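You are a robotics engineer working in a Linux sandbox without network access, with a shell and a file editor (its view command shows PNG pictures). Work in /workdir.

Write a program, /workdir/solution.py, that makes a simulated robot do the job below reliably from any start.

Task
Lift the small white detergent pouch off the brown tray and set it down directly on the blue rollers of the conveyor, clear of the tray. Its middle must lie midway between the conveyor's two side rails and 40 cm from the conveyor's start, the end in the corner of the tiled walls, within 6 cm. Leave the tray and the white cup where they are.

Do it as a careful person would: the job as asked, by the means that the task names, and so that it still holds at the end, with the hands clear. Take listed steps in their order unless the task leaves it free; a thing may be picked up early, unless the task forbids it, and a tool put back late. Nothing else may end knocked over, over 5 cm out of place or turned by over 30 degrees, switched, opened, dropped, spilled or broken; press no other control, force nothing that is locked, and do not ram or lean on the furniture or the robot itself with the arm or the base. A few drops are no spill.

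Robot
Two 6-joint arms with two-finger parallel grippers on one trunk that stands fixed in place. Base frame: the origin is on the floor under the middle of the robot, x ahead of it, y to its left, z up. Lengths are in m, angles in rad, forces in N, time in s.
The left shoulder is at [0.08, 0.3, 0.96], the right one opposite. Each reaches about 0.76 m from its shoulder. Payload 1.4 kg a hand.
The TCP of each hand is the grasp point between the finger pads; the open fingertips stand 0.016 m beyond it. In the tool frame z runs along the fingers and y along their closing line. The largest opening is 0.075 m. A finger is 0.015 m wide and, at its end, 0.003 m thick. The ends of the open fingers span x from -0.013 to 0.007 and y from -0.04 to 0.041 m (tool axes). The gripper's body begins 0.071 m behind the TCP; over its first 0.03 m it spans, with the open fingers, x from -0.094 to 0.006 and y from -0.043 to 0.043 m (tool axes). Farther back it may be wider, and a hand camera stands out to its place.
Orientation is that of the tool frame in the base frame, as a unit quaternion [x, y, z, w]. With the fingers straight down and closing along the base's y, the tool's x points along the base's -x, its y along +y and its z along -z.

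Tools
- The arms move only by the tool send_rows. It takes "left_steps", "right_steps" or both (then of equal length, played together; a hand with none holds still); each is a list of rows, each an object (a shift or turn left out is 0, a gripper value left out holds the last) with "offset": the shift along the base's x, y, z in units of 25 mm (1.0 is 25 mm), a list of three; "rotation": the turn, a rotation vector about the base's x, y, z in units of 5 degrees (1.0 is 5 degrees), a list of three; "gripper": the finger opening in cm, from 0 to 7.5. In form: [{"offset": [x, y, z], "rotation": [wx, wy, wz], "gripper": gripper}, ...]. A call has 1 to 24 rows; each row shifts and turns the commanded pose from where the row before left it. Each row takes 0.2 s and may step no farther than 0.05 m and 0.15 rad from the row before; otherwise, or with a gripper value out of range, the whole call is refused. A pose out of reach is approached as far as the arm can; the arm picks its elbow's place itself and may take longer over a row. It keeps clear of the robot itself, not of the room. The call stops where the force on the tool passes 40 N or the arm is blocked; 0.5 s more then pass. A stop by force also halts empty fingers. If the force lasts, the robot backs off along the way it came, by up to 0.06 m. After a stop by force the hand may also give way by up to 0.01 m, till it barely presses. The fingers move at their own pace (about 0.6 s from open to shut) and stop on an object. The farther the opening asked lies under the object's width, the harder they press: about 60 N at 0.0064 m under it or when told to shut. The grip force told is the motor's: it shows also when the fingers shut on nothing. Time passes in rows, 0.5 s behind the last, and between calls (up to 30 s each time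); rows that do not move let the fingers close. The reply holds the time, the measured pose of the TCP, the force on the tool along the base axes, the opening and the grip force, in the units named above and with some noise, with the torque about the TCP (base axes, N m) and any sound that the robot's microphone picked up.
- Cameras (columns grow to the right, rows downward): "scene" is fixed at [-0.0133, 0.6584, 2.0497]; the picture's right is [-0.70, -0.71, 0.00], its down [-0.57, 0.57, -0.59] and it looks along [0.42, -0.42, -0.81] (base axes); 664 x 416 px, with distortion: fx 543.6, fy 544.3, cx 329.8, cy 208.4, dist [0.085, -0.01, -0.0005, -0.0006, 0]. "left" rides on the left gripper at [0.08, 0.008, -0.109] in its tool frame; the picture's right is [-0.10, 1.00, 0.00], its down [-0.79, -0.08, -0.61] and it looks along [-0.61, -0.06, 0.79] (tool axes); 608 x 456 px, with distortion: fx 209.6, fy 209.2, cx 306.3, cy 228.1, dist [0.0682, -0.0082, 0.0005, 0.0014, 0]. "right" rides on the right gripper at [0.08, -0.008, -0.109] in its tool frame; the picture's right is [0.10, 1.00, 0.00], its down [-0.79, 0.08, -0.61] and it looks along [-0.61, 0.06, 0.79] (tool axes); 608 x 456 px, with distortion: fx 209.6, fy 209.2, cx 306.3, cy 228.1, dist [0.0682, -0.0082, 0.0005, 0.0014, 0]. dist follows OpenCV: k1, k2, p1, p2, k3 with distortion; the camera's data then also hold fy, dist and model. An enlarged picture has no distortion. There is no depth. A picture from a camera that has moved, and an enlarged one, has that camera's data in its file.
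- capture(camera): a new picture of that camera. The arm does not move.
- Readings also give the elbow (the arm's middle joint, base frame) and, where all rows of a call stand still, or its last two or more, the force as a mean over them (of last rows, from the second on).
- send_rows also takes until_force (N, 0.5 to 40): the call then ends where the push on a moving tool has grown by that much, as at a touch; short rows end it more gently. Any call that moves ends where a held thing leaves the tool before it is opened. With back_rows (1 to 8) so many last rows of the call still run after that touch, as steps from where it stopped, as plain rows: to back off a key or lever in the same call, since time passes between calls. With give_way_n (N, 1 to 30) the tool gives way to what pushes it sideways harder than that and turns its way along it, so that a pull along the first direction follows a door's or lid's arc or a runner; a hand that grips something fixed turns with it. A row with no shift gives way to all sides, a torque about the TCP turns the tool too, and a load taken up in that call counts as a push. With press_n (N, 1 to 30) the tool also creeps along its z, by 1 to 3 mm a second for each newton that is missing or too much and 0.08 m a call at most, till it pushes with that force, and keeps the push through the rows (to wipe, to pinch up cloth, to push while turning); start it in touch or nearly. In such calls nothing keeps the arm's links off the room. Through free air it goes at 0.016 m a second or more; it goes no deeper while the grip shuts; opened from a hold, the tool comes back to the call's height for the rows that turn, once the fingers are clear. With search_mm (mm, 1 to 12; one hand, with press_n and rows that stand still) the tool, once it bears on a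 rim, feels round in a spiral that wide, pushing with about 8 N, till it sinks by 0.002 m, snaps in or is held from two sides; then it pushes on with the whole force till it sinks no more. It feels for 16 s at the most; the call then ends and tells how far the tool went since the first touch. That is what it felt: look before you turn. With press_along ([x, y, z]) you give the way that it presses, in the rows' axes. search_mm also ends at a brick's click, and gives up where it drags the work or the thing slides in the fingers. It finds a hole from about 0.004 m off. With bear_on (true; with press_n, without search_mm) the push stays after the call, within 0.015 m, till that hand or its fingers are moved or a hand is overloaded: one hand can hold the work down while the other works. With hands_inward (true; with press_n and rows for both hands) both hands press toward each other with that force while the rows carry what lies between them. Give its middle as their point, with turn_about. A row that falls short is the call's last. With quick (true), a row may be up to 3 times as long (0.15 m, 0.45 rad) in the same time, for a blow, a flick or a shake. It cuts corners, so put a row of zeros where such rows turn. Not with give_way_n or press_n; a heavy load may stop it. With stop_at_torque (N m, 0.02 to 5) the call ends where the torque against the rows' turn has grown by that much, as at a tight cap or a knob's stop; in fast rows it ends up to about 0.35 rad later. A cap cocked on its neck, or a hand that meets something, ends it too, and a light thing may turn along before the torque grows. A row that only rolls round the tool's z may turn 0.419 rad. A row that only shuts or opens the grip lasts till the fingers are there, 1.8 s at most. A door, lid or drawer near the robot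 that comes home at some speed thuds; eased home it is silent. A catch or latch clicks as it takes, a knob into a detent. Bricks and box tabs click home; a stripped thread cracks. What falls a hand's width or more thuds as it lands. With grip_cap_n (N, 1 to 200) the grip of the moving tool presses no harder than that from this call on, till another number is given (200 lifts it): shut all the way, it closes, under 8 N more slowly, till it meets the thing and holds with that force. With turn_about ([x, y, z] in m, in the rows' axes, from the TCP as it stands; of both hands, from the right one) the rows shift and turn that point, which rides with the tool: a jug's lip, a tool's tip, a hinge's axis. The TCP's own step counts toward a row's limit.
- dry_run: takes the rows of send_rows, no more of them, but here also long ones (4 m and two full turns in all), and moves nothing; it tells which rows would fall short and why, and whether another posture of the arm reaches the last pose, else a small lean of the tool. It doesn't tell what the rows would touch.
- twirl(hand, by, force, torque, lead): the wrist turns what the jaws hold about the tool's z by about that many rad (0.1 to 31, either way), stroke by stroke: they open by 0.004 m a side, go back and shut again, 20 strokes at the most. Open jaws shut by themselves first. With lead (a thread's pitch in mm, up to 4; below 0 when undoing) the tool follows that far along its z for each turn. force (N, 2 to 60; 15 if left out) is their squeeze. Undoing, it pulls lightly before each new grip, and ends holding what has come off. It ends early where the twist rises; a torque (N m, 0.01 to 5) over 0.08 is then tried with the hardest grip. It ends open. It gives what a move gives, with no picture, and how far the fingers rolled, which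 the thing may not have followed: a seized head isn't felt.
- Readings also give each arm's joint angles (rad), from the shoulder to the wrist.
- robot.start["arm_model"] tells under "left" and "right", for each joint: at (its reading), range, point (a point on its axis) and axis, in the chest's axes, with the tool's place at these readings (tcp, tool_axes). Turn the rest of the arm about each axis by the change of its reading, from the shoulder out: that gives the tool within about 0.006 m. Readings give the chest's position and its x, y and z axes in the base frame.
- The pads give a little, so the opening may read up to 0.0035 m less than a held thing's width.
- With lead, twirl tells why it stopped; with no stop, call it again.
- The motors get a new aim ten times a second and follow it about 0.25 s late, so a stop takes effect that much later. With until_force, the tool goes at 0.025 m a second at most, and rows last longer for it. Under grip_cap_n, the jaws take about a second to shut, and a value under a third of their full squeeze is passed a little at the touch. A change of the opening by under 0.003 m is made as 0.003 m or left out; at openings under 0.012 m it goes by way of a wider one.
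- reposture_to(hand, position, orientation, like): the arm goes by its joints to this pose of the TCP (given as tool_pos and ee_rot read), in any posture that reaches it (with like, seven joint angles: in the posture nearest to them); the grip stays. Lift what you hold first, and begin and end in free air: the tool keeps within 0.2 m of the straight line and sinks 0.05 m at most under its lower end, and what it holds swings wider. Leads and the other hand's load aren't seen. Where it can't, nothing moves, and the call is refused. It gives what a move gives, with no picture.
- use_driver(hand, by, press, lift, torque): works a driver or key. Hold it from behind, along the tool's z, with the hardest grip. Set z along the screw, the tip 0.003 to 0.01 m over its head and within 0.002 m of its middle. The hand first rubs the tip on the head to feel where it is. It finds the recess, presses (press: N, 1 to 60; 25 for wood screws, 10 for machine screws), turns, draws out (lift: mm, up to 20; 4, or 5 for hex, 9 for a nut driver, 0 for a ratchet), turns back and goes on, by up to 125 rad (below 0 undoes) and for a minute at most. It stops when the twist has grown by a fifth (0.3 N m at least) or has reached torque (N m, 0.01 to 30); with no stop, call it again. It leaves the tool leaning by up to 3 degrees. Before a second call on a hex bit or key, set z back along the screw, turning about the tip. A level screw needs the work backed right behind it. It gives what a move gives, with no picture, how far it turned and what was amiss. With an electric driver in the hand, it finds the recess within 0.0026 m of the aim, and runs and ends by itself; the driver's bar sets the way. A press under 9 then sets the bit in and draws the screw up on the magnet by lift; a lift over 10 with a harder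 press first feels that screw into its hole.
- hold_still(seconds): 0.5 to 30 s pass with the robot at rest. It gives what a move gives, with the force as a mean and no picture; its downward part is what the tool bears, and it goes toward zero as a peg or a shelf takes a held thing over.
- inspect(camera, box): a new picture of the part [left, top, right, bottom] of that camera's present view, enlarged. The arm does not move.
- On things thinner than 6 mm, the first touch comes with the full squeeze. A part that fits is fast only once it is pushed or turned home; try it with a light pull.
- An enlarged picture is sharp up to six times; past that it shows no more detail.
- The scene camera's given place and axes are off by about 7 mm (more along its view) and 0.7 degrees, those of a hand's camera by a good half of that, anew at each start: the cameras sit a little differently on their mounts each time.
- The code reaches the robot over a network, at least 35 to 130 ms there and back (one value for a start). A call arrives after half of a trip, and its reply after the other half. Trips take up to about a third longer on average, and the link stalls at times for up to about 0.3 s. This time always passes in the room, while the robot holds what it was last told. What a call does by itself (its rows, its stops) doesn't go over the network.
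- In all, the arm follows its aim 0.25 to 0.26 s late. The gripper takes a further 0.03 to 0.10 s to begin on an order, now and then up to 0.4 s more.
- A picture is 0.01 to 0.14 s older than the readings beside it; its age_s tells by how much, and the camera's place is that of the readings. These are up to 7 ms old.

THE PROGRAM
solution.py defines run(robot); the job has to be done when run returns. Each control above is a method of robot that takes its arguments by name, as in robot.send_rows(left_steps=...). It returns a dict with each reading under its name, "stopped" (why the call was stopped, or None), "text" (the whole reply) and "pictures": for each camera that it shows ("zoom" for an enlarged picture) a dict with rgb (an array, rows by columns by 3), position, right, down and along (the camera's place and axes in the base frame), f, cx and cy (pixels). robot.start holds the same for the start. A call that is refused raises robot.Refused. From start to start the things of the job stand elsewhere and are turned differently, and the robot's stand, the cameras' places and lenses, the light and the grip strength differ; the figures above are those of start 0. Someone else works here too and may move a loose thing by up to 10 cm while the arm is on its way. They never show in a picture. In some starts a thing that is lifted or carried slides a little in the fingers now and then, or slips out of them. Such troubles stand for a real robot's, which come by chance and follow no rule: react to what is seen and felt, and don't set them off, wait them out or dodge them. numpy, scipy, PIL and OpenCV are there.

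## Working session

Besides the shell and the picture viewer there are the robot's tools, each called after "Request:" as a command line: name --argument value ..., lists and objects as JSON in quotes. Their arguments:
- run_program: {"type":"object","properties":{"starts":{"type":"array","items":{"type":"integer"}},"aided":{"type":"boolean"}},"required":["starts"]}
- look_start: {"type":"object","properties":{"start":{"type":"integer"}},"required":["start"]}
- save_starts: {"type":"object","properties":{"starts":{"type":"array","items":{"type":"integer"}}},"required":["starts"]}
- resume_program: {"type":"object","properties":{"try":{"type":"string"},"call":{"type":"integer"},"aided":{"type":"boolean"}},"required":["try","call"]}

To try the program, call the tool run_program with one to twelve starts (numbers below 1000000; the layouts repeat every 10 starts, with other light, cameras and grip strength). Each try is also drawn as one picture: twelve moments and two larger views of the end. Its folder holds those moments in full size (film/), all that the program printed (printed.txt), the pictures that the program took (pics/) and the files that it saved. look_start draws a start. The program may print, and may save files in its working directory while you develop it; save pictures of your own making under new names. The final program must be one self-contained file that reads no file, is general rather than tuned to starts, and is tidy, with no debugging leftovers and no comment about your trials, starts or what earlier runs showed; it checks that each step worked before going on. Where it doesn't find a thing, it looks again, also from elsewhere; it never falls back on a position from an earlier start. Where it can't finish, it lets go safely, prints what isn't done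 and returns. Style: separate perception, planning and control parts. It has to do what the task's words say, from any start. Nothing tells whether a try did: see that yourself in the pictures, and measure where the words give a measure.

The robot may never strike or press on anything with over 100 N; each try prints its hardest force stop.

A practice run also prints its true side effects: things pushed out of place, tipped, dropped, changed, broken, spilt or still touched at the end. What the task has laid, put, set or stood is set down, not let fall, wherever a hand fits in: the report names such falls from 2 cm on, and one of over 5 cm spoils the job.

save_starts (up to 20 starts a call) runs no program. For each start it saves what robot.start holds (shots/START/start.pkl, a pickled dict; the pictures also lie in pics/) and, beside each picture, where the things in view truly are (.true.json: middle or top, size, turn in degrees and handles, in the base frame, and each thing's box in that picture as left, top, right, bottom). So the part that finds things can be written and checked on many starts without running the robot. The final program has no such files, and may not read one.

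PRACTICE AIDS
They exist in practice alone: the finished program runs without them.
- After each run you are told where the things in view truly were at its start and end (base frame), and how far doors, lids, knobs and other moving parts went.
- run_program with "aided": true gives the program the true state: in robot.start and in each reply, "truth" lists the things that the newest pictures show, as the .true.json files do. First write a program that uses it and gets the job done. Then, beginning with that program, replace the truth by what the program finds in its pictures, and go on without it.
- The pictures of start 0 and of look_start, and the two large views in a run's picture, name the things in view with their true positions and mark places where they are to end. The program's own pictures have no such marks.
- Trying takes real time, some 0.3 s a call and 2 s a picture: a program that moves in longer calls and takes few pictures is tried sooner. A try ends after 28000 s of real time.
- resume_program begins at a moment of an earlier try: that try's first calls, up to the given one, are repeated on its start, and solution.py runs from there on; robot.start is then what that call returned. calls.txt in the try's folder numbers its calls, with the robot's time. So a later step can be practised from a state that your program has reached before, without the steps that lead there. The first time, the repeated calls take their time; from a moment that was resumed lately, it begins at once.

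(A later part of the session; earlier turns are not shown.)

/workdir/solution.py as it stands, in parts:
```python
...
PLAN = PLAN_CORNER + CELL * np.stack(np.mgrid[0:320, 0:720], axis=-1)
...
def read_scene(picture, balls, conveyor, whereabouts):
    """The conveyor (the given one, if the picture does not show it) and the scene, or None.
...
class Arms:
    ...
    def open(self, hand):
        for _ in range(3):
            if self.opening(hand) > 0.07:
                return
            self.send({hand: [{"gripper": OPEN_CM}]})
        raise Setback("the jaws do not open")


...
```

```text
truly, at the end (base frame, m): small detergent pouch middle [0.55, 0.147, 0.893]; start of the tray conveyor top [0.535, 0.27, 0.87], turned -90.0 degrees; conveyor stop button middle [0.304, -0.32, 0.735], slid to -0.0 (shut 0.0, open 0.004); conveyor start button middle [0.304, -0.24, 0.735], slid to -0.0 (shut 0.0, open 0.004); conveyor roller 14 middle [0.535, -0.364, 0.849], turned to 0.0 degrees (shut 0.0, open 360.0); conveyor roller 15 middle [0.535, -0.432, 0.849], turned to 0.0 degrees (shut 0.0, open 360.0); conveyor roller 3 middle [0.535, 0.384, 0.849], turned to 0.0 degrees (shut 0.0, open 360.0); conveyor roller 2 middle [0.535, 0.452, 0.849], turned to 0.0 degrees (shut 0.0, open 360.0); conveyor roller 13 middle [0.535, -0.296, 0.849], turned to -15.0 degrees (shut 0.0, open 360.0); conveyor roller 4 middle [0.535, 0.316, 0.849], turned to 0.0 degrees (shut 0.0, open 360.0); conveyor roller 16 middle [0.535, -0.5, 0.849], turned to -0.0 degrees (shut 0.0, open 360.0); conveyor roller 1 middle [0.535, 0.52, 0.849], turned to 0.0 degrees (shut 0.0, open 360.0); conveyor roller 5 middle [0.535, 0.248, 0.849], turned to 0.0 degrees (shut 0.0, open 360.0); conveyor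 roller 12 middle [0.535, -0.228, 0.849], turned to -15.0 degrees (shut 0.0, open 360.0); tray sponge middle [0.07, 0.71, 1.066], turned 90.0 degrees; conveyor roller 17 middle [0.535, -0.568, 0.849], turned to 0.0 degrees (shut 0.0, open 360.0)
truly, parts that move: conveyor roller 4 turns from 0 (shut) to 360 (open) degrees: 0 at the start, 0 to 0 on the way, 0 at the end; conveyor roller 5 turns from 0 (shut) to 360 (open) degrees: 0 at the start, 0 to 0 on the way, 0 at the end; conveyor stop button slides from 0 (shut) to 4 (open) mm: -0 at the start, -0 to -0 on the way, -0 at the end; conveyor start button slides from 0 (shut) to 4 (open) mm: -0 at the start, -0 to -0 on the way, -0 at the end; conveyor roller 3 turns from 0 (shut) to 360 (open) degrees: 0 at the start, 0 to 0 on the way, 0 at the end; conveyor roller 6 turns from 0 (shut) to 360 (open) degrees: 0 at the start, -9.5 to 0 on the way, -1.1 at the end; conveyor roller 2 turns from 0 (shut) to 360 (open) degrees: 0 at the start, 0 to 0 on the way, 0 at the end; conveyor roller 13 turns from 0 (shut) to 360 (open) degrees: 0 at the start, -15 to 0 on the way, -15 at the end
Done: the pouch lies 3.3 cm from its goal, clear of the tray.

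start 206: the program ran to its end; ended at 46 s after 26 calls; force stops 0; side effects: none; picture: runs/017_start206/film.png
truly, at the start (base frame, m): small detergent pouch middle [0.63, -0.151, 0.899], turned -180.0 degrees; start of the tray conveyor top [0.635, 0.22, 0.87], turned -90.0 degrees; conveyor start button middle [0.404, -0.29, 0.735], slid to -0.0 (shut 0.0, open 0.004); conveyor stop button middle [0.404, -0.37, 0.735], slid to -0.0 (shut 0.0, open 0.004); conveyor roller 12 middle [0.635, -0.278, 0.849], turned to 0.0 degrees (shut 0.0, open 360.0); conveyor roller 3 middle [0.635, 0.334, 0.849], turned to 0.0 degrees (shut 0.0, open 360.0); conveyor roller 4 middle [0.635, 0.266, 0.849], turned to 0.0 degrees (shut 0.0, open 360.0); conveyor roller 13 middle [0.635, -0.346, 0.849], turned to 0.0 degrees (shut 0.0, open 360.0); canteen tray middle [0.63, -0.21, 0.88], turned -90.0 degrees; conveyor roller 11 middle [0.635, -0.21, 0.849], turned to 0.0 degrees (shut 0.0, open 360.0); conveyor roller 2 middle [0.635, 0.402, 0.849], turned to 0.0 degrees (shut 0.0, open 360.0); conveyor roller 5 middle [0.635, 0.198, 0.849], turned to 0.0 degrees (shut 0.0, open 360.0); conveyor roller 14 middle [0.635, -0.414, 0.849], turned to 0.0 degrees (shut 0.0, open 360.0); coffee cup middle [0.514, -0.55, 0.905], turned -180.0 degrees; conveyor roller 10 middle [0.635, -0.142, 0.849], turned to 0.0 degrees (shut 0.0, open 360.0); conveyor roller 1 middle [0.635, 0.47, 0.849], turned to 0.0 degrees (shut 0.0, open 360.0)
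truly, at the end (base frame, m): small detergent pouch middle [0.618, 0.113, 0.893]; start of the tray conveyor top [0.635, 0.22, 0.87], turned -90.0 degrees; conveyor stop button middle [0.404, -0.37, 0.735], slid to -0.0 (shut 0.0, open 0.004); conveyor start button middle [0.404, -0.29, 0.735], slid to -0.0 (shut 0.0, open 0.004); coffee cup middle [0.514, -0.55, 0.905], turned -180.0 degrees; conveyor roller 2 middle [0.635, 0.402, 0.849], turned to 0.0 degrees (shut 0.0, open 360.0); conveyor roller 3 middle [0.635, 0.334, 0.849], turned to 0.0 degrees (shut 0.0, open 360.0); conveyor roller 14 middle [0.635, -0.414, 0.849], turned to 0.0 degrees (shut 0.0, open 360.0); conveyor roller 1 middle [0.635, 0.47, 0.849], turned to 0.0 degrees (shut 0.0, open 360.0); conveyor roller 13 middle [0.635, -0.346, 0.849], turned to 0.1 degrees (shut 0.0, open 360.0); conveyor roller 15 middle [0.635, -0.482, 0.849], turned to 0.0 degrees (shut 0.0, open 360.0); conveyor roller 4 middle [0.635, 0.266, 0.849], turned to 0.0 degrees (shut 0.0, open 360.0); conveyor roller 12 middle [0.635, -0.278, 0.849], turned to 0.1 degrees (shut 0.0, open 360.0)
truly, parts that move: conveyor start button slides from 0 (shut) to 4 (open) mm: -0 at the start, -0 to -0 on the way, -0 at the end; conveyor stop button slides from 0 (shut) to 4 (open) mm: -0 at the start, -0 to -0 on the way, -0 at the end; conveyor roller 12 turns from 0 (shut) to 360 (open) degrees: 0 at the start, 0 to 0.1 on the way, 0.1 at the end; conveyor roller 3 turns from 0 (shut) to 360 (open) degrees: 0 at the start, 0 to 0 on the way, 0 at the end; conveyor roller 4 turns from 0 (shut) to 360 (open) degrees: 0 at the start, 0 to 0 on the way, 0 at the end; conveyor roller 13 turns from 0 (shut) to 360 (open) degrees: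 0 at the start, 0 to 0.1 on the way, 0.1 at the end; conveyor roller 11 turns from 0 (shut) to 360 (open) degrees: 0 at the start, 0 to 0.1 on the way, 0.1 at the end; conveyor roller 2 turns from 0 (shut) to 360 (open) degrees: 0 at the start, 0 to 0 on the way, 0 at the end
Looking again: the pouch is not where it was seen.
Done: the pouch lies 1.7 cm from its goal, clear of the tray.

start 207: the program ran to its end; ended at 65 s after 40 calls; force stops 0; side effects: none; picture: runs/017_start207/film.png
truly, at the start (base frame, m): small detergent pouch middle [0.53, -0.151, 0.899], turned -180.0 degrees; start of the tray conveyor top [0.535, 0.22, 0.87], turned -90.0 degrees; conveyor start button middle [0.304, -0.29, 0.735], slid to -0.0 (shut 0.0, open 0.004); conveyor stop button middle [0.304, -0.37, 0.735], slid to -0.0 (shut 0.0, open 0.004); conveyor roller 12 middle [0.535, -0.278, 0.849], turned to 0.0 degrees (shut 0.0, open 360.0); conveyor roller 3 middle [0.535, 0.334, 0.849], turned to 0.0 degrees (shut 0.0, open 360.0); conveyor roller 4 middle [0.535, 0.266, 0.849], turned to 0.0 degrees (shut 0.0, open 360.0); conveyor roller 13 middle [0.535, -0.346, 0.849], turned to 0.0 degrees (shut 0.0, open 360.0); canteen tray middle [0.53, -0.21, 0.88], turned -90.0 degrees; conveyor roller 11 middle [0.535, -0.21, 0.849], turned to 0.0 degrees (shut 0.0, open 360.0); conveyor roller 2 middle [0.535, 0.402, 0.849], turned to 0.0 degrees (shut 0.0, open 360.0); conveyor roller 5 middle [0.535, 0.198, 0.849], turned to 0.0 degrees (shut 0.0, open 360.0); conveyor roller 14 middle [0.535, -0.414, 0.849], turned to 0.0 degrees (shut 0.0, open 360.0); conveyor roller 10 middle [0.535, -0.142, 0.849], turned to 0.0 degrees (shut 0.0, open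 360.0); conveyor roller 1 middle [0.535, 0.47, 0.849], turned to 0.0 degrees (shut 0.0, open 360.0); conveyor roller 6 middle [0.535, 0.13, 0.849], turned to 0.0 degrees (shut 0.0, open 360.0)
truly, at the end (base frame, m): small detergent pouch middle [0.54, 0.097, 0.894]; start of the tray conveyor top [0.535, 0.22, 0.87], turned -90.0 degrees; conveyor stop button middle [0.304, -0.37, 0.735], slid to -0.0 (shut 0.0, open 0.004); conveyor start button middle [0.304, -0.29, 0.735], slid to -0.0 (shut 0.0, open 0.004); conveyor roller 2 middle [0.535, 0.402, 0.849], turned to 0.0 degrees (shut 0.0, open 360.0); conveyor roller 14 middle [0.535, -0.414, 0.849], turned to 0.0 degrees (shut 0.0, open 360.0); conveyor roller 13 middle [0.535, -0.346, 0.849], turned to -15.0 degrees (shut 0.0, open 360.0); conveyor roller 3 middle [0.535, 0.334, 0.849], turned to 0.0 degrees (shut 0.0, open 360.0); conveyor roller 1 middle [0.535, 0.47, 0.849], turned to 0.0 degrees (shut 0.0, open 360.0); conveyor roller 15 middle [0.535, -0.482, 0.849], turned to 0.0 degrees (shut 0.0, open 360.0); conveyor roller 12 middle [0.535, -0.278, 0.849], turned to -15.0 degrees (shut 0.0, open 360.0); conveyor roller 4 middle [0.535, 0.266, 0.849], turned to 0.0 degrees (shut 0.0, open 360.0); conveyor roller 16 middle [0.535, -0.55, 0.849], turned to -0.0 degrees (shut 0.0, open 360.0); canteen tray middle [0.531, -0.204, 0.879], turned -90.0 degrees; conveyor roller 11 middle [0.535, -0.21, 0.849], turned to -15.0 degrees (shut 0.0, open 360.0); conveyor roller 5 middle [0.535, 0.198, 0.849], turned to 0.0 degrees (shut 0.0, open 360.0)
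truly, parts that move: conveyor start button slides from 0 (shut) to 4 (open) mm: -0 at the start, -0 to -0 on the way, -0 at the end; conveyor stop button slides from 0 (shut) to 4 (open) mm: -0 at the start, -0 to -0 on the way, -0 at the end; conveyor roller 12 turns from 0 (shut) to 360 (open) degrees: 0 at the start, -15 to 0 on the way, -15 at the end; conveyor roller 3 turns from 0 (shut) to 360 (open) degrees: 0 at the start, 0 to 0 on the way, 0 at the end; conveyor roller 4 turns from 0 (shut) to 360 (open) degrees: 0 at the start, 0 to 0 on the way, 0 at the end; conveyor roller 13 turns from 0 (shut) to 360 (open) degrees: 0 at the start, -15 to 0 on the way, -15 at the end; conveyor roller 11 turns from 0 (shut) to 360 (open) degrees: 0 at the start, -15 to 0 on the way, -15 at the end; conveyor roller 2 turns from 0 (shut) to 360 (open) degrees: 0 at the start, 0 to 0 on the way, 0 at the end
Looking again: the pouch is not in the jaws.
Looking again: the pouch is not where it was seen.
Done: the pouch lies 2.4 cm from its goal, clear of the tray.

start 208: the program ran to its end; ended at 50 s after 26 calls; force stops 0; side effects: none; picture: runs/017_start208/film.png
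truly, at the start (base frame, m): small detergent pouch middle [0.63, -0.151, 0.899], turned -180.0 degrees; start of the tray conveyor top [0.635, 0.22, 0.87], turned -90.0 degrees; conveyor start button middle [0.404, -0.29, 0.735], slid to -0.0 (shut 0.0, open 0.004); conveyor stop button middle [0.404, -0.37, 0.735], slid to -0.0 (shut 0.0, open 0.004); conveyor roller 12 middle [0.635, -0.278, 0.849], turned to 0.0 degrees (shut 0.0, open 360.0); conveyor roller 3 middle [0.635, 0.334, 0.849], turned to 0.0 degrees (shut 0.0, open 360.0); conveyor roller 4 middle [0.635, 0.266, 0.849], turned to 0.0 degrees (shut 0.0, open 360.0); conveyor roller 13 middle [0.635, -0.346, 0.849], turned to 0.0 degrees (shut 0.0, open 360.0); canteen tray middle [0.63, -0.21, 0.88], turned -90.0 degrees; conveyor roller 11 middle [0.635, -0.21, 0.849], turned to 0.0 degrees (shut 0.0, open 360.0); conveyor roller 2 middle [0.635, 0.402, 0.849], turned to 0.0 degrees (shut 0.0, open 360.0); conveyor roller 5 middle [0.635, 0.198, 0.849], turned to 0.0 degrees (shut 0.0, open 360.0); conveyor roller 10 middle [0.635, -0.142, 0.849], turned to 0.0 degrees (shut 0.0, open 360.0); conveyor roller 1 middle [0.635, 0.47, 0.849], turned to 0.0 degrees (shut 0.0, open 360.0); conveyor roller 6 middle [0.635, 0.13, 0.849], turned to 0.0 degrees (shut 0.0, open 360.0); conveyor roller 15 middle [0.635, -0.482, 0.849], turned to 0.0 degrees (shut 0.0, open 360.0)
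truly, at the end (base frame, m): small detergent pouch middle [0.612, 0.095, 0.893]; start of the tray conveyor top [0.635, 0.22, 0.87], turned -90.0 degrees; conveyor stop button middle [0.404, -0.37, 0.735], slid to -0.0 (shut 0.0, open 0.004); conveyor start button middle [0.404, -0.29, 0.735], slid to -0.0 (shut 0.0, open 0.004); coffee cup middle [0.561, -0.55, 0.905], turned -180.0 degrees; conveyor roller 14 middle [0.635, -0.414, 0.849], turned to 0.0 degrees (shut 0.0, open 360.0); conveyor roller 13 middle [0.635, -0.346, 0.849], turned to -0.0 degrees (shut 0.0, open 360.0); conveyor roller 2 middle [0.635, 0.402, 0.849], turned to 0.0 degrees (shut 0.0, open 360.0); conveyor roller 15 middle [0.635, -0.482, 0.849], turned to 0.0 degrees (shut 0.0, open 360.0); conveyor roller 3 middle [0.635, 0.334, 0.849], turned to 0.0 degrees (shut 0.0, open 360.0); conveyor roller 1 middle [0.635, 0.47, 0.849], turned to 0.0 degrees (shut 0.0, open 360.0); conveyor roller 12 middle [0.635, -0.278, 0.849], turned to -0.0 degrees (shut 0.0, open 360.0)
truly, parts that move: conveyor start button slides from 0 (shut) to 4 (open) mm: -0 at the start, -0 to -0 on the way, -0 at the end; conveyor stop button slides from 0 (shut) to 4 (open) mm: -0 at the start, -0 to -0 on the way, -0 at the end; conveyor roller 12 turns from 0 (shut) to 360 (open) degrees: 0 at the start, 0 to 0 on the way, -0 at the end; conveyor roller 3 turns from 0 (shut) to 360 (open) degrees: 0 at the start, 0 to 0 on the way, 0 at the end; conveyor roller 4 turns from 0 (shut) to 360 (open) degrees: 0 at the start, 0 to 0 on the way, 0 at the end; conveyor roller 13 turns from 0 (shut) to 360 (open) degrees: 0 at the start, 0 to 0 on the way, -0 at the end; conveyor roller 11 turns from 0 (shut) to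 360 (open) degrees: 0 at the start, -0.1 to 0 on the way, -0 at the end; conveyor roller 2 turns from 0 (shut) to 360 (open) degrees: 0 at the start, 0 to 0 on the way, 0 at the end
Looking again: the pouch is not where it was seen.
Done: the pouch lies 4.0 cm from its goal, clear of the tray.

start 209: the program ran to its end; ended at 41 s after 26 calls; force stops 0; side effects: none; picture: runs/017_start209/film.png
truly, at the start (base frame, m): small detergent pouch middle [0.53, -0.201, 0.899], turned -180.0 degrees; conveyor start button middle [0.304, -0.34, 0.735], slid to -0.0 (shut 0.0, open 0.004); conveyor stop button middle [0.304, -0.42, 0.735], slid to -0.0 (shut 0.0, open 0.004); canteen tray middle [0.53, -0.26, 0.88], turned -90.0 degrees; conveyor roller 3 middle [0.535, 0.284, 0.849], turned to 0.0 degrees (shut 0.0, open 360.0); conveyor roller 12 middle [0.535, -0.328, 0.849], turned to 0.0 degrees (shut 0.0, open 360.0); conveyor roller 11 middle [0.535, -0.26, 0.849], turned to 0.0 degrees (shut 0.0, open 360.0); conveyor roller 2 middle [0.535, 0.352, 0.849], turned to 0.0 degrees (shut 0.0, open 360.0); conveyor roller 4 middle [0.535, 0.216, 0.849], turned to 0.0 degrees (shut 0.0, open 360.0); conveyor roller 13 middle [0.535, -0.396, 0.849], turned to 0.0 degrees (shut 0.0, open 360.0); conveyor roller 10 middle [0.535, -0.192, 0.849], turned to 0.0 degrees (shut 0.0, open 360.0); conveyor roller 1 middle [0.535, 0.42, 0.849], turned to 0.0 degrees (shut 0.0, open 360.0); conveyor roller 5 middle [0.535, 0.148, 0.849], turned to 0.0 degrees (shut 0.0, open 360.0); conveyor roller 14 middle [0.535, -0.464, 0.849], turned to 0.0 degrees (shut 0.0, open 360.0); conveyor roller 9 middle [0.535, -0.124, 0.849], turned to 0.0 degrees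 (shut 0.0, open 360.0); conveyor roller 6 middle [0.535, 0.08, 0.849], turned to 0.0 degrees (shut 0.0, open 360.0)
truly, at the end (base frame, m): small detergent pouch middle [0.53, 0.052, 0.894]; start of the tray conveyor top [0.535, 0.17, 0.87], turned -90.0 degrees; conveyor stop button middle [0.304, -0.42, 0.735], slid to -0.0 (shut 0.0, open 0.004); conveyor start button middle [0.304, -0.34, 0.735], slid to -0.0 (shut 0.0, open 0.004); conveyor roller 13 middle [0.535, -0.396, 0.849], turned to -15.0 degrees (shut 0.0, open 360.0); conveyor roller 12 middle [0.535, -0.328, 0.849], turned to -15.0 degrees (shut 0.0, open 360.0); conveyor roller 14 middle [0.535, -0.464, 0.849], turned to 0.0 degrees (shut 0.0, open 360.0); conveyor roller 1 middle [0.535, 0.42, 0.849], turned to 0.0 degrees (shut 0.0, open 360.0); canteen tray middle [0.53, -0.255, 0.879], turned -90.0 degrees; conveyor roller 2 middle [0.535, 0.352, 0.849], turned to 0.0 degrees (shut 0.0, open 360.0); conveyor roller 11 middle [0.535, -0.26, 0.849], turned to -15.0 degrees (shut 0.0, open 360.0); conveyor roller 3 middle [0.535, 0.284, 0.849], turned to 0.0 degrees (shut 0.0, open 360.0); conveyor roller 15 middle [0.535, -0.532, 0.849], turned to 0.0 degrees (shut 0.0, open 360.0); conveyor roller 10 middle [0.535, -0.192, 0.849], turned to -15.0 degrees (shut 0.0, open 360.0); conveyor roller 4 middle [0.535, 0.216, 0.849], turned to 0.0 degrees (shut 0.0, open 360.0); conveyor roller 16 middle [0.535, -0.6, 0.849], turned to -0.0 degrees (shut 0.0, open 360.0)
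truly, parts that move: conveyor start button slides from 0 (shut) to 4 (open) mm: -0 at the start, -0 to -0 on the way, -0 at the end; conveyor stop button slides from 0 (shut) to 4 (open) mm: -0 at the start, -0 to -0 on the way, -0 at the end; conveyor roller 3 turns from 0 (shut) to 360 (open) degrees: 0 at the start, 0 to 0 on the way, 0 at the end; conveyor roller 12 turns from 0 (shut) to 360 (open) degrees: 0 at the start, -15 to 0 on the way, -15 at the end; conveyor roller 11 turns from 0 (shut) to 360 (open) degrees: 0 at the start, -15 to 0 on the way, -15 at the end; conveyor roller 2 turns from 0 (shut) to 360 (open) degrees: 0 at the start, 0 to 0 on the way, 0 at the end; conveyor roller 4 turns from 0 (shut) to 360 (open) degrees: 0 at the start, 0 to 0 on the way, 0 at the end; conveyor roller 13 turns from 0 (shut) to 360 (open) degrees: 0 at the start, -15 to 0 on the way, -15 at the end
Looking again: the pouch is not where it was seen.
Done: the pouch lies 2.2 cm from its goal, clear of the tray.
```

View /workdir/runs/017_start207/film.png

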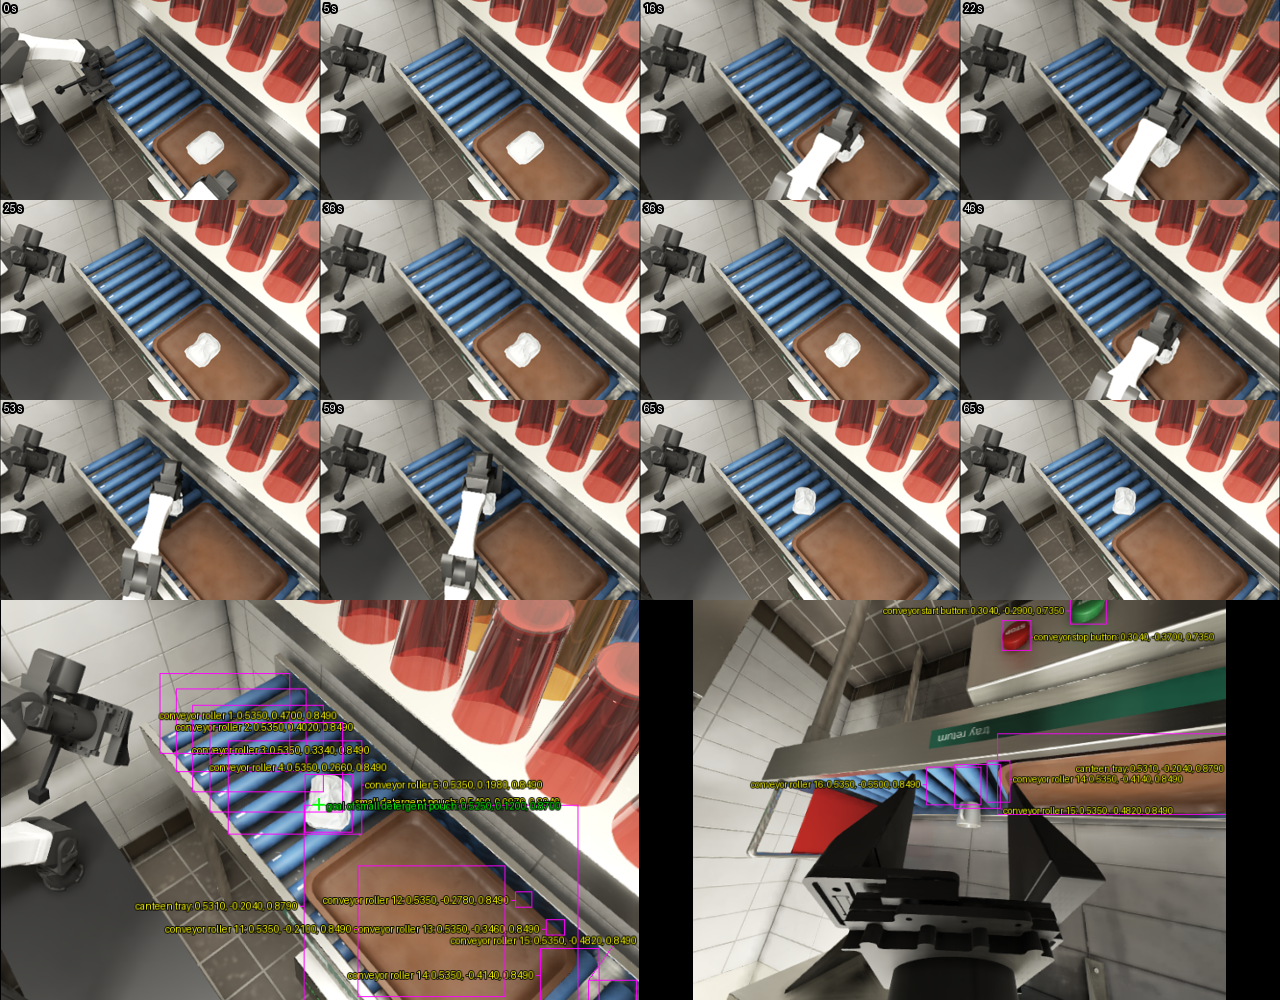

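```bash
cd /workdir && cat runs/017_start207/calls.txt | cut -c1-260; ls runs/017_start207 runs/017_start207/film runs/017_start207/pics; cat dev/mont.py
```

```text
1 2.2 s send_rows
2 4.6 s send_rows
3 4.7 s capture
4 8.3 s send_rows
5 8.4 s capture
6 9.7 s send_rows
7 9.8 s capture
8 11.0 s send_rows
9 12.0 s send_rows
10 13.8 s send_rows
11 16.4 s send_rows
12 17.2 s send_rows
13 19.4 s send_rows
14 20.6 s send_rows
15 21.7 s send_rows
16 25.3 s send_rows
17 25.4 s capture
18 29.1 s send_rows
19 29.2 s capture
20 30.6 s send_rows
21 30.7 s capture
22 32.3 s send_rows
23 35.7 s send_rows
24 35.8 s capture
25 39.6 s send_rows
26 39.7 s capture
27 41.1 s send_rows
28 41.1 s capture
29 42.4 s send_rows
30 44.4 s send_rows
31 46.5 s send_rows
32 47.3 s send_rows
33 49.6 s send_rows
34 53.1 s send_rows
35 54.5 s send_rows
36 56.3 s send_rows
37 57.7 s send_rows
38 59.5 s send_rows
39 64.5 s send_rows
40 64.6 s capture
runs/017_start207:
calls.txt
film
film.png
pics
printed.txt
solution.py

runs/017_start207/film:
00_0s.png
01_5s.png
02_16s.png
03_22s.png
04_25s.png
05_36s.png
06_36s.png
07_46s.png
08_53s.png
09_59s.png
10_65s.png
11_65s.png

runs/017_start207/pics:
000_left.json
000_left.png
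000_right.json
000_right.png
000_scene.json
000_scene.png
003_scene.json
003_scene.png
005_right.json
005_right.png
008_right.json
008_right.png
020_scene.json
020_scene.png
022_right.json
022_right.png
025_right.json
025_right.png
029_scene.json
029_scene.png
031_right.json
031_right.png
034_right.json
034_right.png
050_scene.json
050_scene.png
import sys,cv2,glob,numpy as np
# usage: mont.py out cols width files...
out,cols,w=sys.argv[1],int(sys.argv[2]),int(sys.argv[3]); fs=sys.argv[4:]
h=int(w*0.75); T=[]
for f in fs:
    im=cv2.imread(f)
    k=min(w/im.shape[1],h/im.shape[0]); im=cv2.resize(im,None,fx=k,fy=k,interpolation=cv2.INTER_AREA)
    if 'ROT' in out and 'scene' not in f: im=im[::-1,::-1]
    t=np.zeros((h,w,3),np.uint8); t[:im.shape[0],:im.shape[1]]=im[:h,:w]
    cv2.putText(t,'/'.join(f.split('/')[-3::2])[-28:],(3,12),0,0.4,(0,255,255),1); T.append(t)
while len(T)%cols: T.append(np.zeros_like(T[0]))
cv2.imwrite(out,np.vstack([np.hstack(T[i:i+cols]) for i in range(0,len(T),cols)]))
```

```bash
cd /workdir && python3 dev/mont.py /tmp/end.png 4 480 $(for s in 200 201 202 203 204 205 206 207 208 209; do ls runs/017_start$s/film/11_*; done)
```

```text
(no output)
```

View /tmp/end.png

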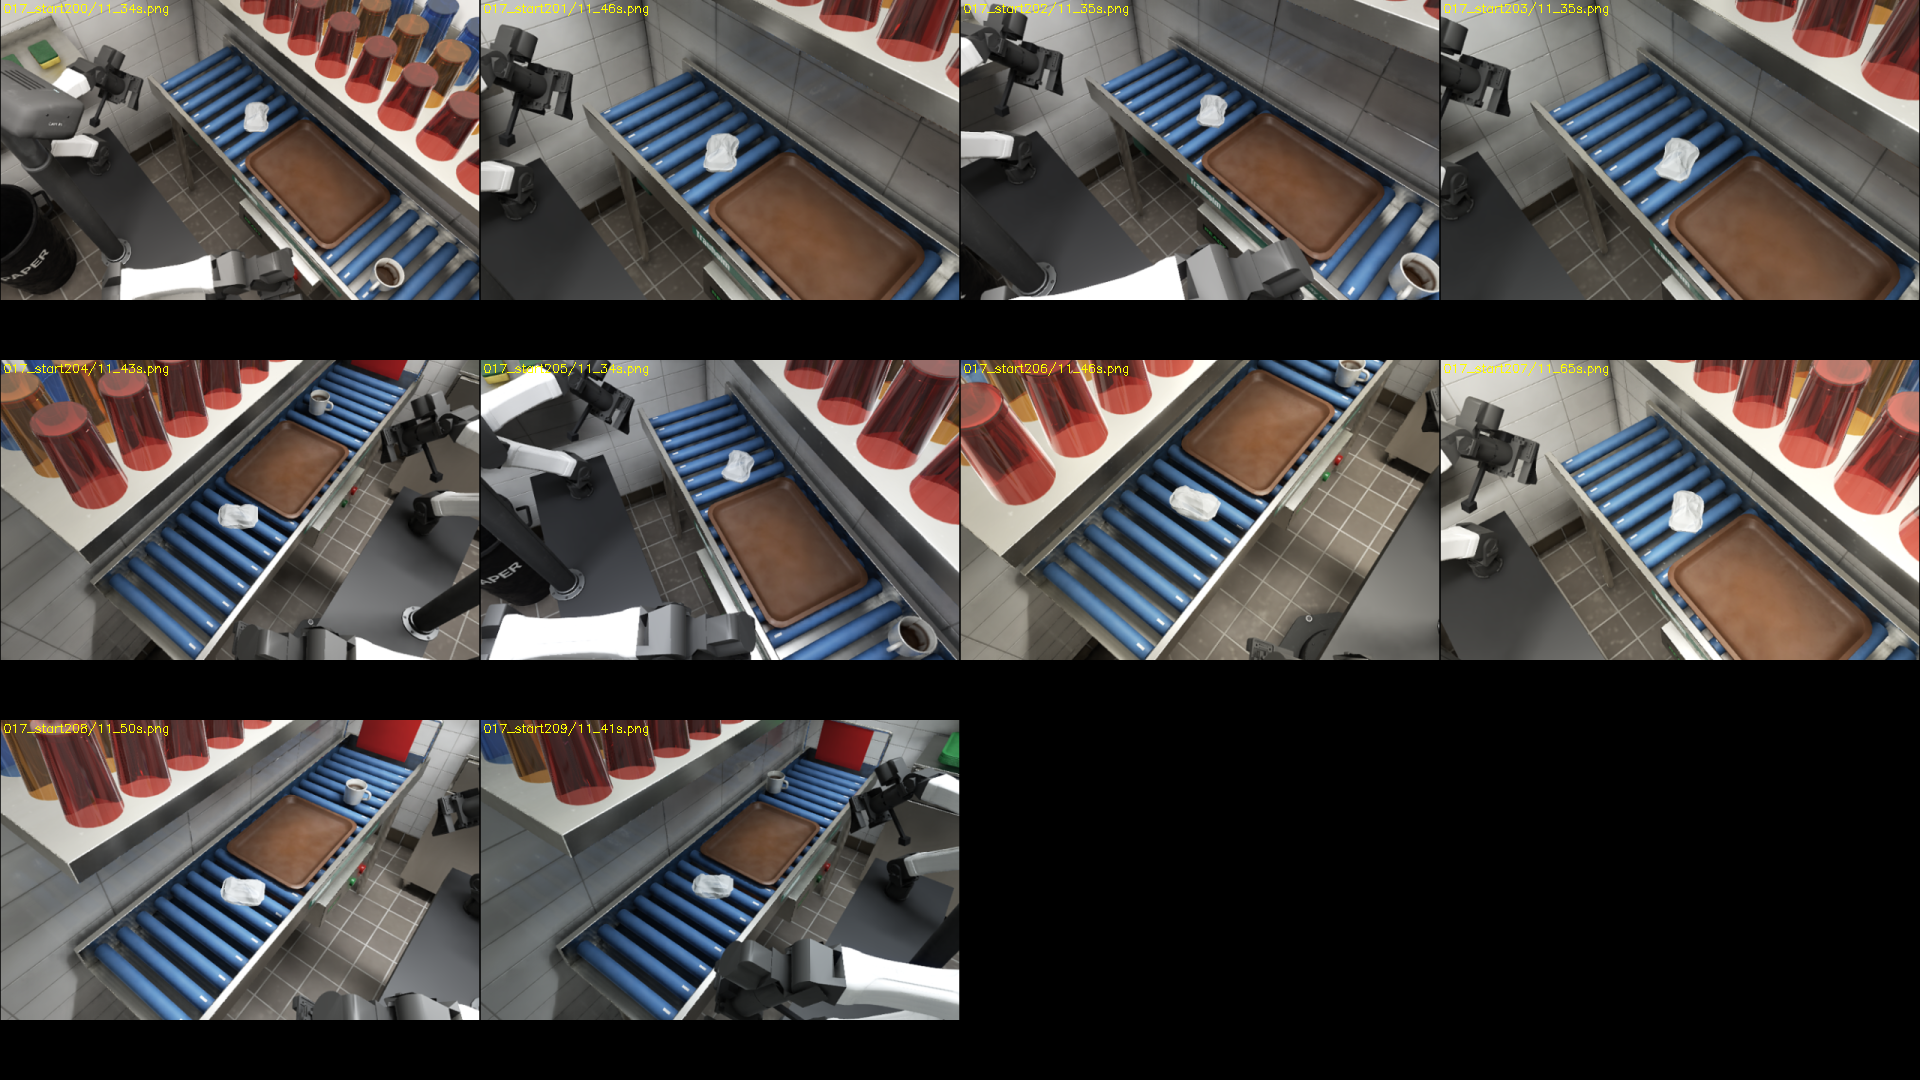

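```bash
cd /workdir && cat > dev/t13.py <<'EOF'
import sys,glob,json,cv2,numpy as np
sys.path.insert(0,'/workdir')
import solution as S
def load(f):
    p=json.load(open(f[:-4]+'.json')); p['rgb']=cv2.imread(f)[...,::-1]
    return p
for d in sorted(glob.glob(sys.argv[1])):
    out=[]
    wh=np.ones(S.PLAN.shape[:2],bool)&(S.PLAN[...,1]>-0.42)
    for f in sorted(glob.glob(d+'/pics/*_scene.png'))[1:]:
        p=load(f)
        for k in ('position','right','down','along'): p[k]=np.array(p[k])
        c,s=S.read_scene(p,[],None,wh)
        out.append(None if s is None else (*np.round(s.pouch.middle,3).tolist(),round(float(np.degrees(s.pouch.yaw))),round(float(s.gap_to_tray),3)))
    print(d[-12:],out)
EOF
python3 dev/t13.py 'runs/017_*'
```

```text
017_start200 [(0.583, -0.151, -2, -0.153), (0.599, 0.106, 46, 0.045)]
017_start201 [(0.531, -0.137, -1, -0.153), (0.531, -0.137, -1, -0.152), (0.53, 0.118, 39, 0.042)]
017_start202 [(0.579, -0.149, -2, -0.154), (0.602, 0.107, 36, 0.049)]
017_start203 [(0.515, -0.21, -2, -0.145), (0.502, 0.036, 29, 0.051)]
017_start204 [(0.531, -0.21, 0, -0.154), (0.531, -0.21, 0, -0.154), (0.534, 0.036, 38, 0.035)]
017_start205 [(0.537, -0.094, -1, -0.152), (0.556, 0.151, 46, 0.034)]
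017_start206 [(0.627, -0.157, 2, -0.151), (0.627, -0.157, 2, -0.15), (0.611, 0.112, 17, 0.082)]
017_start207 [(0.52, -0.149, -1, -0.152), (0.507, -0.15, 6, -0.151), (0.507, -0.15, 6, -0.151), (0.534, 0.101, 44, 0.037)]
017_start208 [(0.63, -0.151, -2, -0.153), (0.63, -0.151, -2, -0.153), (0.611, 0.099, 29, 0.045)]
017_start209 [(0.546, -0.176, 0, -0.152), (0.546, -0.176, -1, -0.15), (0.542, 0.074, 36, 0.045)]
```

Request:
run_program --starts '[3170,5281,7392,9403,11514,13625,15736,17847,19958,22069,24176,26288]'

```text
start 3170: the program ran to its end; ended at 36 s after 19 calls; force stops 0; side effects: none; picture: runs/018_start3170/film.png
truly, at the start (base frame, m): small detergent pouch middle [0.58, -0.151, 0.899], turned -180.0 degrees; start of the tray conveyor top [0.585, 0.22, 0.87], turned -90.0 degrees; conveyor start button middle [0.354, -0.29, 0.735], slid to -0.0 (shut 0.0, open 0.004); conveyor stop button middle [0.354, -0.37, 0.735], slid to -0.0 (shut 0.0, open 0.004); conveyor roller 12 middle [0.585, -0.278, 0.849], turned to 0.0 degrees (shut 0.0, open 360.0); conveyor roller 4 middle [0.585, 0.266, 0.849], turned to 0.0 degrees (shut 0.0, open 360.0); conveyor roller 3 middle [0.585, 0.334, 0.849], turned to 0.0 degrees (shut 0.0, open 360.0); conveyor roller 13 middle [0.585, -0.346, 0.849], turned to 0.0 degrees (shut 0.0, open 360.0); canteen tray middle [0.58, -0.21, 0.88], turned -90.0 degrees; conveyor roller 11 middle [0.585, -0.21, 0.849], turned to 0.0 degrees (shut 0.0, open 360.0); conveyor roller 5 middle [0.585, 0.198, 0.849], turned to 0.0 degrees (shut 0.0, open 360.0); conveyor roller 2 middle [0.585, 0.402, 0.849], turned to 0.0 degrees (shut 0.0, open 360.0); conveyor roller 14 middle [0.585, -0.414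, 0.849], turned to 0.0 degrees (shut 0.0, open 360.0); coffee cup middle [0.495, -0.55, 0.905], turned -180.0 degrees; conveyor roller 10 middle [0.585, -0.142, 0.849], turned to 0.0 degrees (shut 0.0, open 360.0); conveyor roller 6 middle [0.585, 0.13, 0.849], turned to 0.0 degrees (shut 0.0, open 360.0)
truly, at the end (base frame, m): small detergent pouch middle [0.589, 0.101, 0.895]; start of the tray conveyor top [0.585, 0.22, 0.87], turned -90.0 degrees; conveyor stop button middle [0.354, -0.37, 0.735], slid to -0.0 (shut 0.0, open 0.004); conveyor start button middle [0.354, -0.29, 0.735], slid to -0.0 (shut 0.0, open 0.004); tray sponge middle [0.12, 0.66, 1.066], turned 90.0 degrees; coffee cup middle [0.495, -0.55, 0.905], turned -180.0 degrees; conveyor roller 2 middle [0.585, 0.402, 0.849], turned to 0.0 degrees (shut 0.0, open 360.0); conveyor roller 3 middle [0.585, 0.334, 0.849], turned to 0.0 degrees (shut 0.0, open 360.0); conveyor roller 14 middle [0.585, -0.414, 0.849], turned to 0.0 degrees (shut 0.0, open 360.0); conveyor roller 13 middle [0.585, -0.346, 0.849], turned to -15.0 degrees (shut 0.0, open 360.0); conveyor roller 1 middle [0.585, 0.47, 0.849], turned to 0.0 degrees (shut 0.0, open 360.0); conveyor roller 15 middle [0.585, -0.482, 0.849], turned to 0.0 degrees (shut 0.0, open 360.0); conveyor roller 4 middle [0.585, 0.266, 0.849], turned to 0.0 degrees (shut 0.0, open 360.0); conveyor roller 12 middle [0.585, -0.278, 0.849], turned to -15.0 degrees (shut 0.0, open 360.0); conveyor roller 16 middle [0.585, -0.55, 0.849], turned to -0.0 degrees (shut 0.0, open 360.0); canteen tray middle [0.58, -0.205, 0.879], turned -90.0 degrees
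truly, parts that move: conveyor start button slides from 0 (shut) to 4 (open) mm: -0 at the start, -0 to -0 on the way, -0 at the end; conveyor stop button slides from 0 (shut) to 4 (open) mm: -0 at the start, -0 to -0 on the way, -0 at the end; conveyor roller 12 turns from 0 (shut) to 360 (open) degrees: 0 at the start, -15 to 0 on the way, -15 at the end; conveyor roller 4 turns from 0 (shut) to 360 (open) degrees: 0 at the start, 0 to 0 on the way, 0 at the end; conveyor roller 3 turns from 0 (shut) to 360 (open) degrees: 0 at the start, 0 to 0 on the way, 0 at the end; conveyor roller 13 turns from 0 (shut) to 360 (open) degrees: 0 at the start, -15 to 0 on the way, -15 at the end; conveyor roller 11 turns from 0 (shut) to 360 (open) degrees: 0 at the start, -15 to 0 on the way, -15 at the end; conveyor roller 5 turns from 0 (shut) to 360 (open) degrees: 0 at the start, 0 to 0 on the way, 0 at the end
Done: the pouch lies 1.7 cm from its goal, clear of the tray.

start 5281: the program ran to its end; ended at 93 s after 55 calls; force stops 0; side effects: none; picture: runs/018_start5281/film.png
truly, at the start (base frame, m): small detergent pouch middle [0.53, -0.151, 0.899], turned -180.0 degrees; conveyor start button middle [0.304, -0.29, 0.735], slid to -0.0 (shut 0.0, open 0.004); conveyor stop button middle [0.304, -0.37, 0.735], slid to -0.0 (shut 0.0, open 0.004); canteen tray middle [0.53, -0.21, 0.88], turned -90.0 degrees; conveyor roller 4 middle [0.535, 0.266, 0.849], turned to 0.0 degrees (shut 0.0, open 360.0); conveyor roller 3 middle [0.535, 0.334, 0.849], turned to 0.0 degrees (shut 0.0, open 360.0); conveyor roller 11 middle [0.535, -0.21, 0.849], turned to 0.0 degrees (shut 0.0, open 360.0); conveyor roller 12 middle [0.535, -0.278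, 0.849], turned to 0.0 degrees (shut 0.0, open 360.0); conveyor roller 5 middle [0.535, 0.198, 0.849], turned to 0.0 degrees (shut 0.0, open 360.0); conveyor roller 2 middle [0.535, 0.402, 0.849], turned to 0.0 degrees (shut 0.0, open 360.0); conveyor roller 10 middle [0.535, -0.142, 0.849], turned to 0.0 degrees (shut 0.0, open 360.0); conveyor roller 13 middle [0.535, -0.346, 0.849], turned to 0.0 degrees (shut 0.0, open 360.0); conveyor roller 6 middle [0.535, 0.13, 0.849], turned to 0.0 degrees (shut 0.0, open 360.0); conveyor roller 1 middle [0.535, 0.47, 0.849], turned to 0.0 degrees (shut 0.0, open 360.0); conveyor roller 9 middle [0.535, -0.074, 0.849], turned to 0.0 degrees (shut 0.0, open 360.0); conveyor roller 14 middle [0.535, -0.414, 0.849], turned to 0.0 degrees (shut 0.0, open 360.0)
truly, at the end (base frame, m): small detergent pouch middle [0.528, 0.095, 0.894]; start of the tray conveyor top [0.535, 0.22, 0.87], turned -90.0 degrees; conveyor stop button middle [0.304, -0.37, 0.735], slid to -0.0 (shut 0.0, open 0.004); conveyor start button middle [0.304, -0.29, 0.735], slid to -0.0 (shut 0.0, open 0.004); coffee cup middle [0.471, -0.55, 0.905], turned -180.0 degrees; conveyor roller 14 middle [0.535, -0.414, 0.849], turned to 0.0 degrees (shut 0.0, open 360.0); conveyor roller 2 middle [0.535, 0.402, 0.849], turned to 0.0 degrees (shut 0.0, open 360.0); conveyor roller 13 middle [0.535, -0.346, 0.849], turned to -0.1 degrees (shut 0.0, open 360.0); conveyor roller 15 middle [0.535, -0.482, 0.849], turned to 0.0 degrees (shut 0.0, open 360.0); conveyor roller 3 middle [0.535, 0.334, 0.849], turned to 0.0 degrees (shut 0.0, open 360.0); conveyor roller 1 middle [0.535, 0.47, 0.849], turned to 0.0 degrees (shut 0.0, open 360.0); conveyor roller 12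 middle [0.535, -0.278, 0.849], turned to -0.1 degrees (shut 0.0, open 360.0); conveyor roller 4 middle [0.535, 0.266, 0.849], turned to 0.0 degrees (shut 0.0, open 360.0); conveyor roller 16 middle [0.535, -0.55, 0.849], turned to -0.0 degrees (shut 0.0, open 360.0); canteen tray middle [0.53, -0.21, 0.88], turned -90.0 degrees; conveyor roller 11 middle [0.535, -0.21, 0.849], turned to -0.1 degrees (shut 0.0, open 360.0)
truly, parts that move: conveyor start button slides from 0 (shut) to 4 (open) mm: -0 at the start, -0 to -0 on the way, -0 at the end; conveyor stop button slides from 0 (shut) to 4 (open) mm: -0 at the start, -0 to -0 on the way, -0 at the end; conveyor roller 4 turns from 0 (shut) to 360 (open) degrees: 0 at the start, 0 to 0 on the way, 0 at the end; conveyor roller 3 turns from 0 (shut) to 360 (open) degrees: 0 at the start, 0 to 0 on the way, 0 at the end; conveyor roller 11 turns from 0 (shut) to 360 (open) degrees: 0 at the start, -0.1 to 0 on the way, -0.1 at the end; conveyor roller 12 turns from 0 (shut) to 360 (open) degrees: 0 at the start, -0.1 to 0 on the way, -0.1 at the end; conveyor roller 5 turns from 0 (shut) to 360 (open) degrees: 0 at the start, -23.7 to 0 on the way, -6.1 at the end; conveyor roller 2 turns from 0 (shut) to 360 (open) degrees: 0 at the start, 0 to 0 on the way, 0 at the end
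Looking again: the pouch is not where it was seen.
Looking again: the pouch is not where it was seen.
Done: the pouch lies 2.9 cm from its goal, clear of the tray.

start 7392: the program ran to its end; ended at 32 s after 19 calls; force stops 0; side effects: none; picture: runs/018_start7392/film.png
truly, at the start (base frame, m): small detergent pouch middle [0.58, -0.151, 0.899], turned -180.0 degrees; start of the tray conveyor top [0.585, 0.22, 0.87], turned -90.0 degrees; conveyor start button middle [0.354, -0.29, 0.735], slid to -0.0 (shut 0.0, open 0.004); conveyor stop button middle [0.354, -0.37, 0.735], slid to -0.0 (shut 0.0, open 0.004); conveyor roller 12 middle [0.585, -0.278, 0.849], turned to 0.0 degrees (shut 0.0, open 360.0); conveyor roller 3 middle [0.585, 0.334, 0.849], turned to 0.0 degrees (shut 0.0, open 360.0); conveyor roller 4 middle [0.585, 0.266, 0.849], turned to 0.0 degrees (shut 0.0, open 360.0); conveyor roller 13 middle [0.585, -0.346, 0.849], turned to 0.0 degrees (shut 0.0, open 360.0); canteen tray middle [0.58, -0.21, 0.88], turned -90.0 degrees; conveyor roller 11 middle [0.585, -0.21, 0.849], turned to 0.0 degrees (shut 0.0, open 360.0); conveyor roller 2 middle [0.585, 0.402, 0.849], turned to 0.0 degrees (shut 0.0, open 360.0); conveyor roller 5 middle [0.585, 0.198, 0.849], turned to 0.0 degrees (shut 0.0, open 360.0); conveyor roller 10 middle [0.585, -0.142, 0.849], turned to 0.0 degrees (shut 0.0, open 360.0); conveyor roller 1 middle [0.585, 0.47, 0.849], turned to 0.0 degrees (shut 0.0, open 360.0); conveyor roller 6 middle [0.585, 0.13, 0.849], turned to 0.0 degrees (shut 0.0, open 360.0); conveyor roller 15 middle [0.585, -0.482, 0.849], turned to 0.0 degrees (shut 0.0, open 360.0)
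truly, at the end (base frame, m): small detergent pouch middle [0.592, 0.097, 0.895]; start of the tray conveyor top [0.585, 0.22, 0.87], turned -90.0 degrees; conveyor stop button middle [0.354, -0.37, 0.735], slid to -0.0 (shut 0.0, open 0.004); conveyor start button middle [0.354, -0.29, 0.735], slid to -0.0 (shut 0.0, open 0.004); coffee cup middle [0.525, -0.55, 0.905], turned -180.0 degrees; conveyor roller 14 middle [0.585, -0.414, 0.849], turned to 0.0 degrees (shut 0.0, open 360.0); conveyor roller 13 middle [0.585, -0.346, 0.849], turned to -0.1 degrees (shut 0.0, open 360.0); conveyor roller 2 middle [0.585, 0.402, 0.849], turned to 0.0 degrees (shut 0.0, open 360.0); conveyor roller 15 middle [0.585, -0.482, 0.849], turned to 0.0 degrees (shut 0.0, open 360.0); conveyor roller 3 middle [0.585, 0.334, 0.849], turned to 0.0 degrees (shut 0.0, open 360.0); conveyor roller 1 middle [0.585, 0.47, 0.849], turned to 0.0 degrees (shut 0.0, open 360.0); conveyor roller 12 middle [0.585, -0.278, 0.849], turned to -0.1 degrees (shut 0.0, open 360.0); canteen tray middle [0.58, -0.21, 0.88], turned -90.0 degrees; conveyor roller 4 middle [0.585, 0.266, 0.849], turned to 0.0 degrees (shut 0.0, open 360.0); conveyor roller 16 middle [0.585, -0.55, 0.849], turned to -0.0 degrees (shut 0.0, open 360.0); conveyor roller 11 middle [0.585, -0.21, 0.849], turned to -0.1 degrees (shut 0.0, open 360.0)
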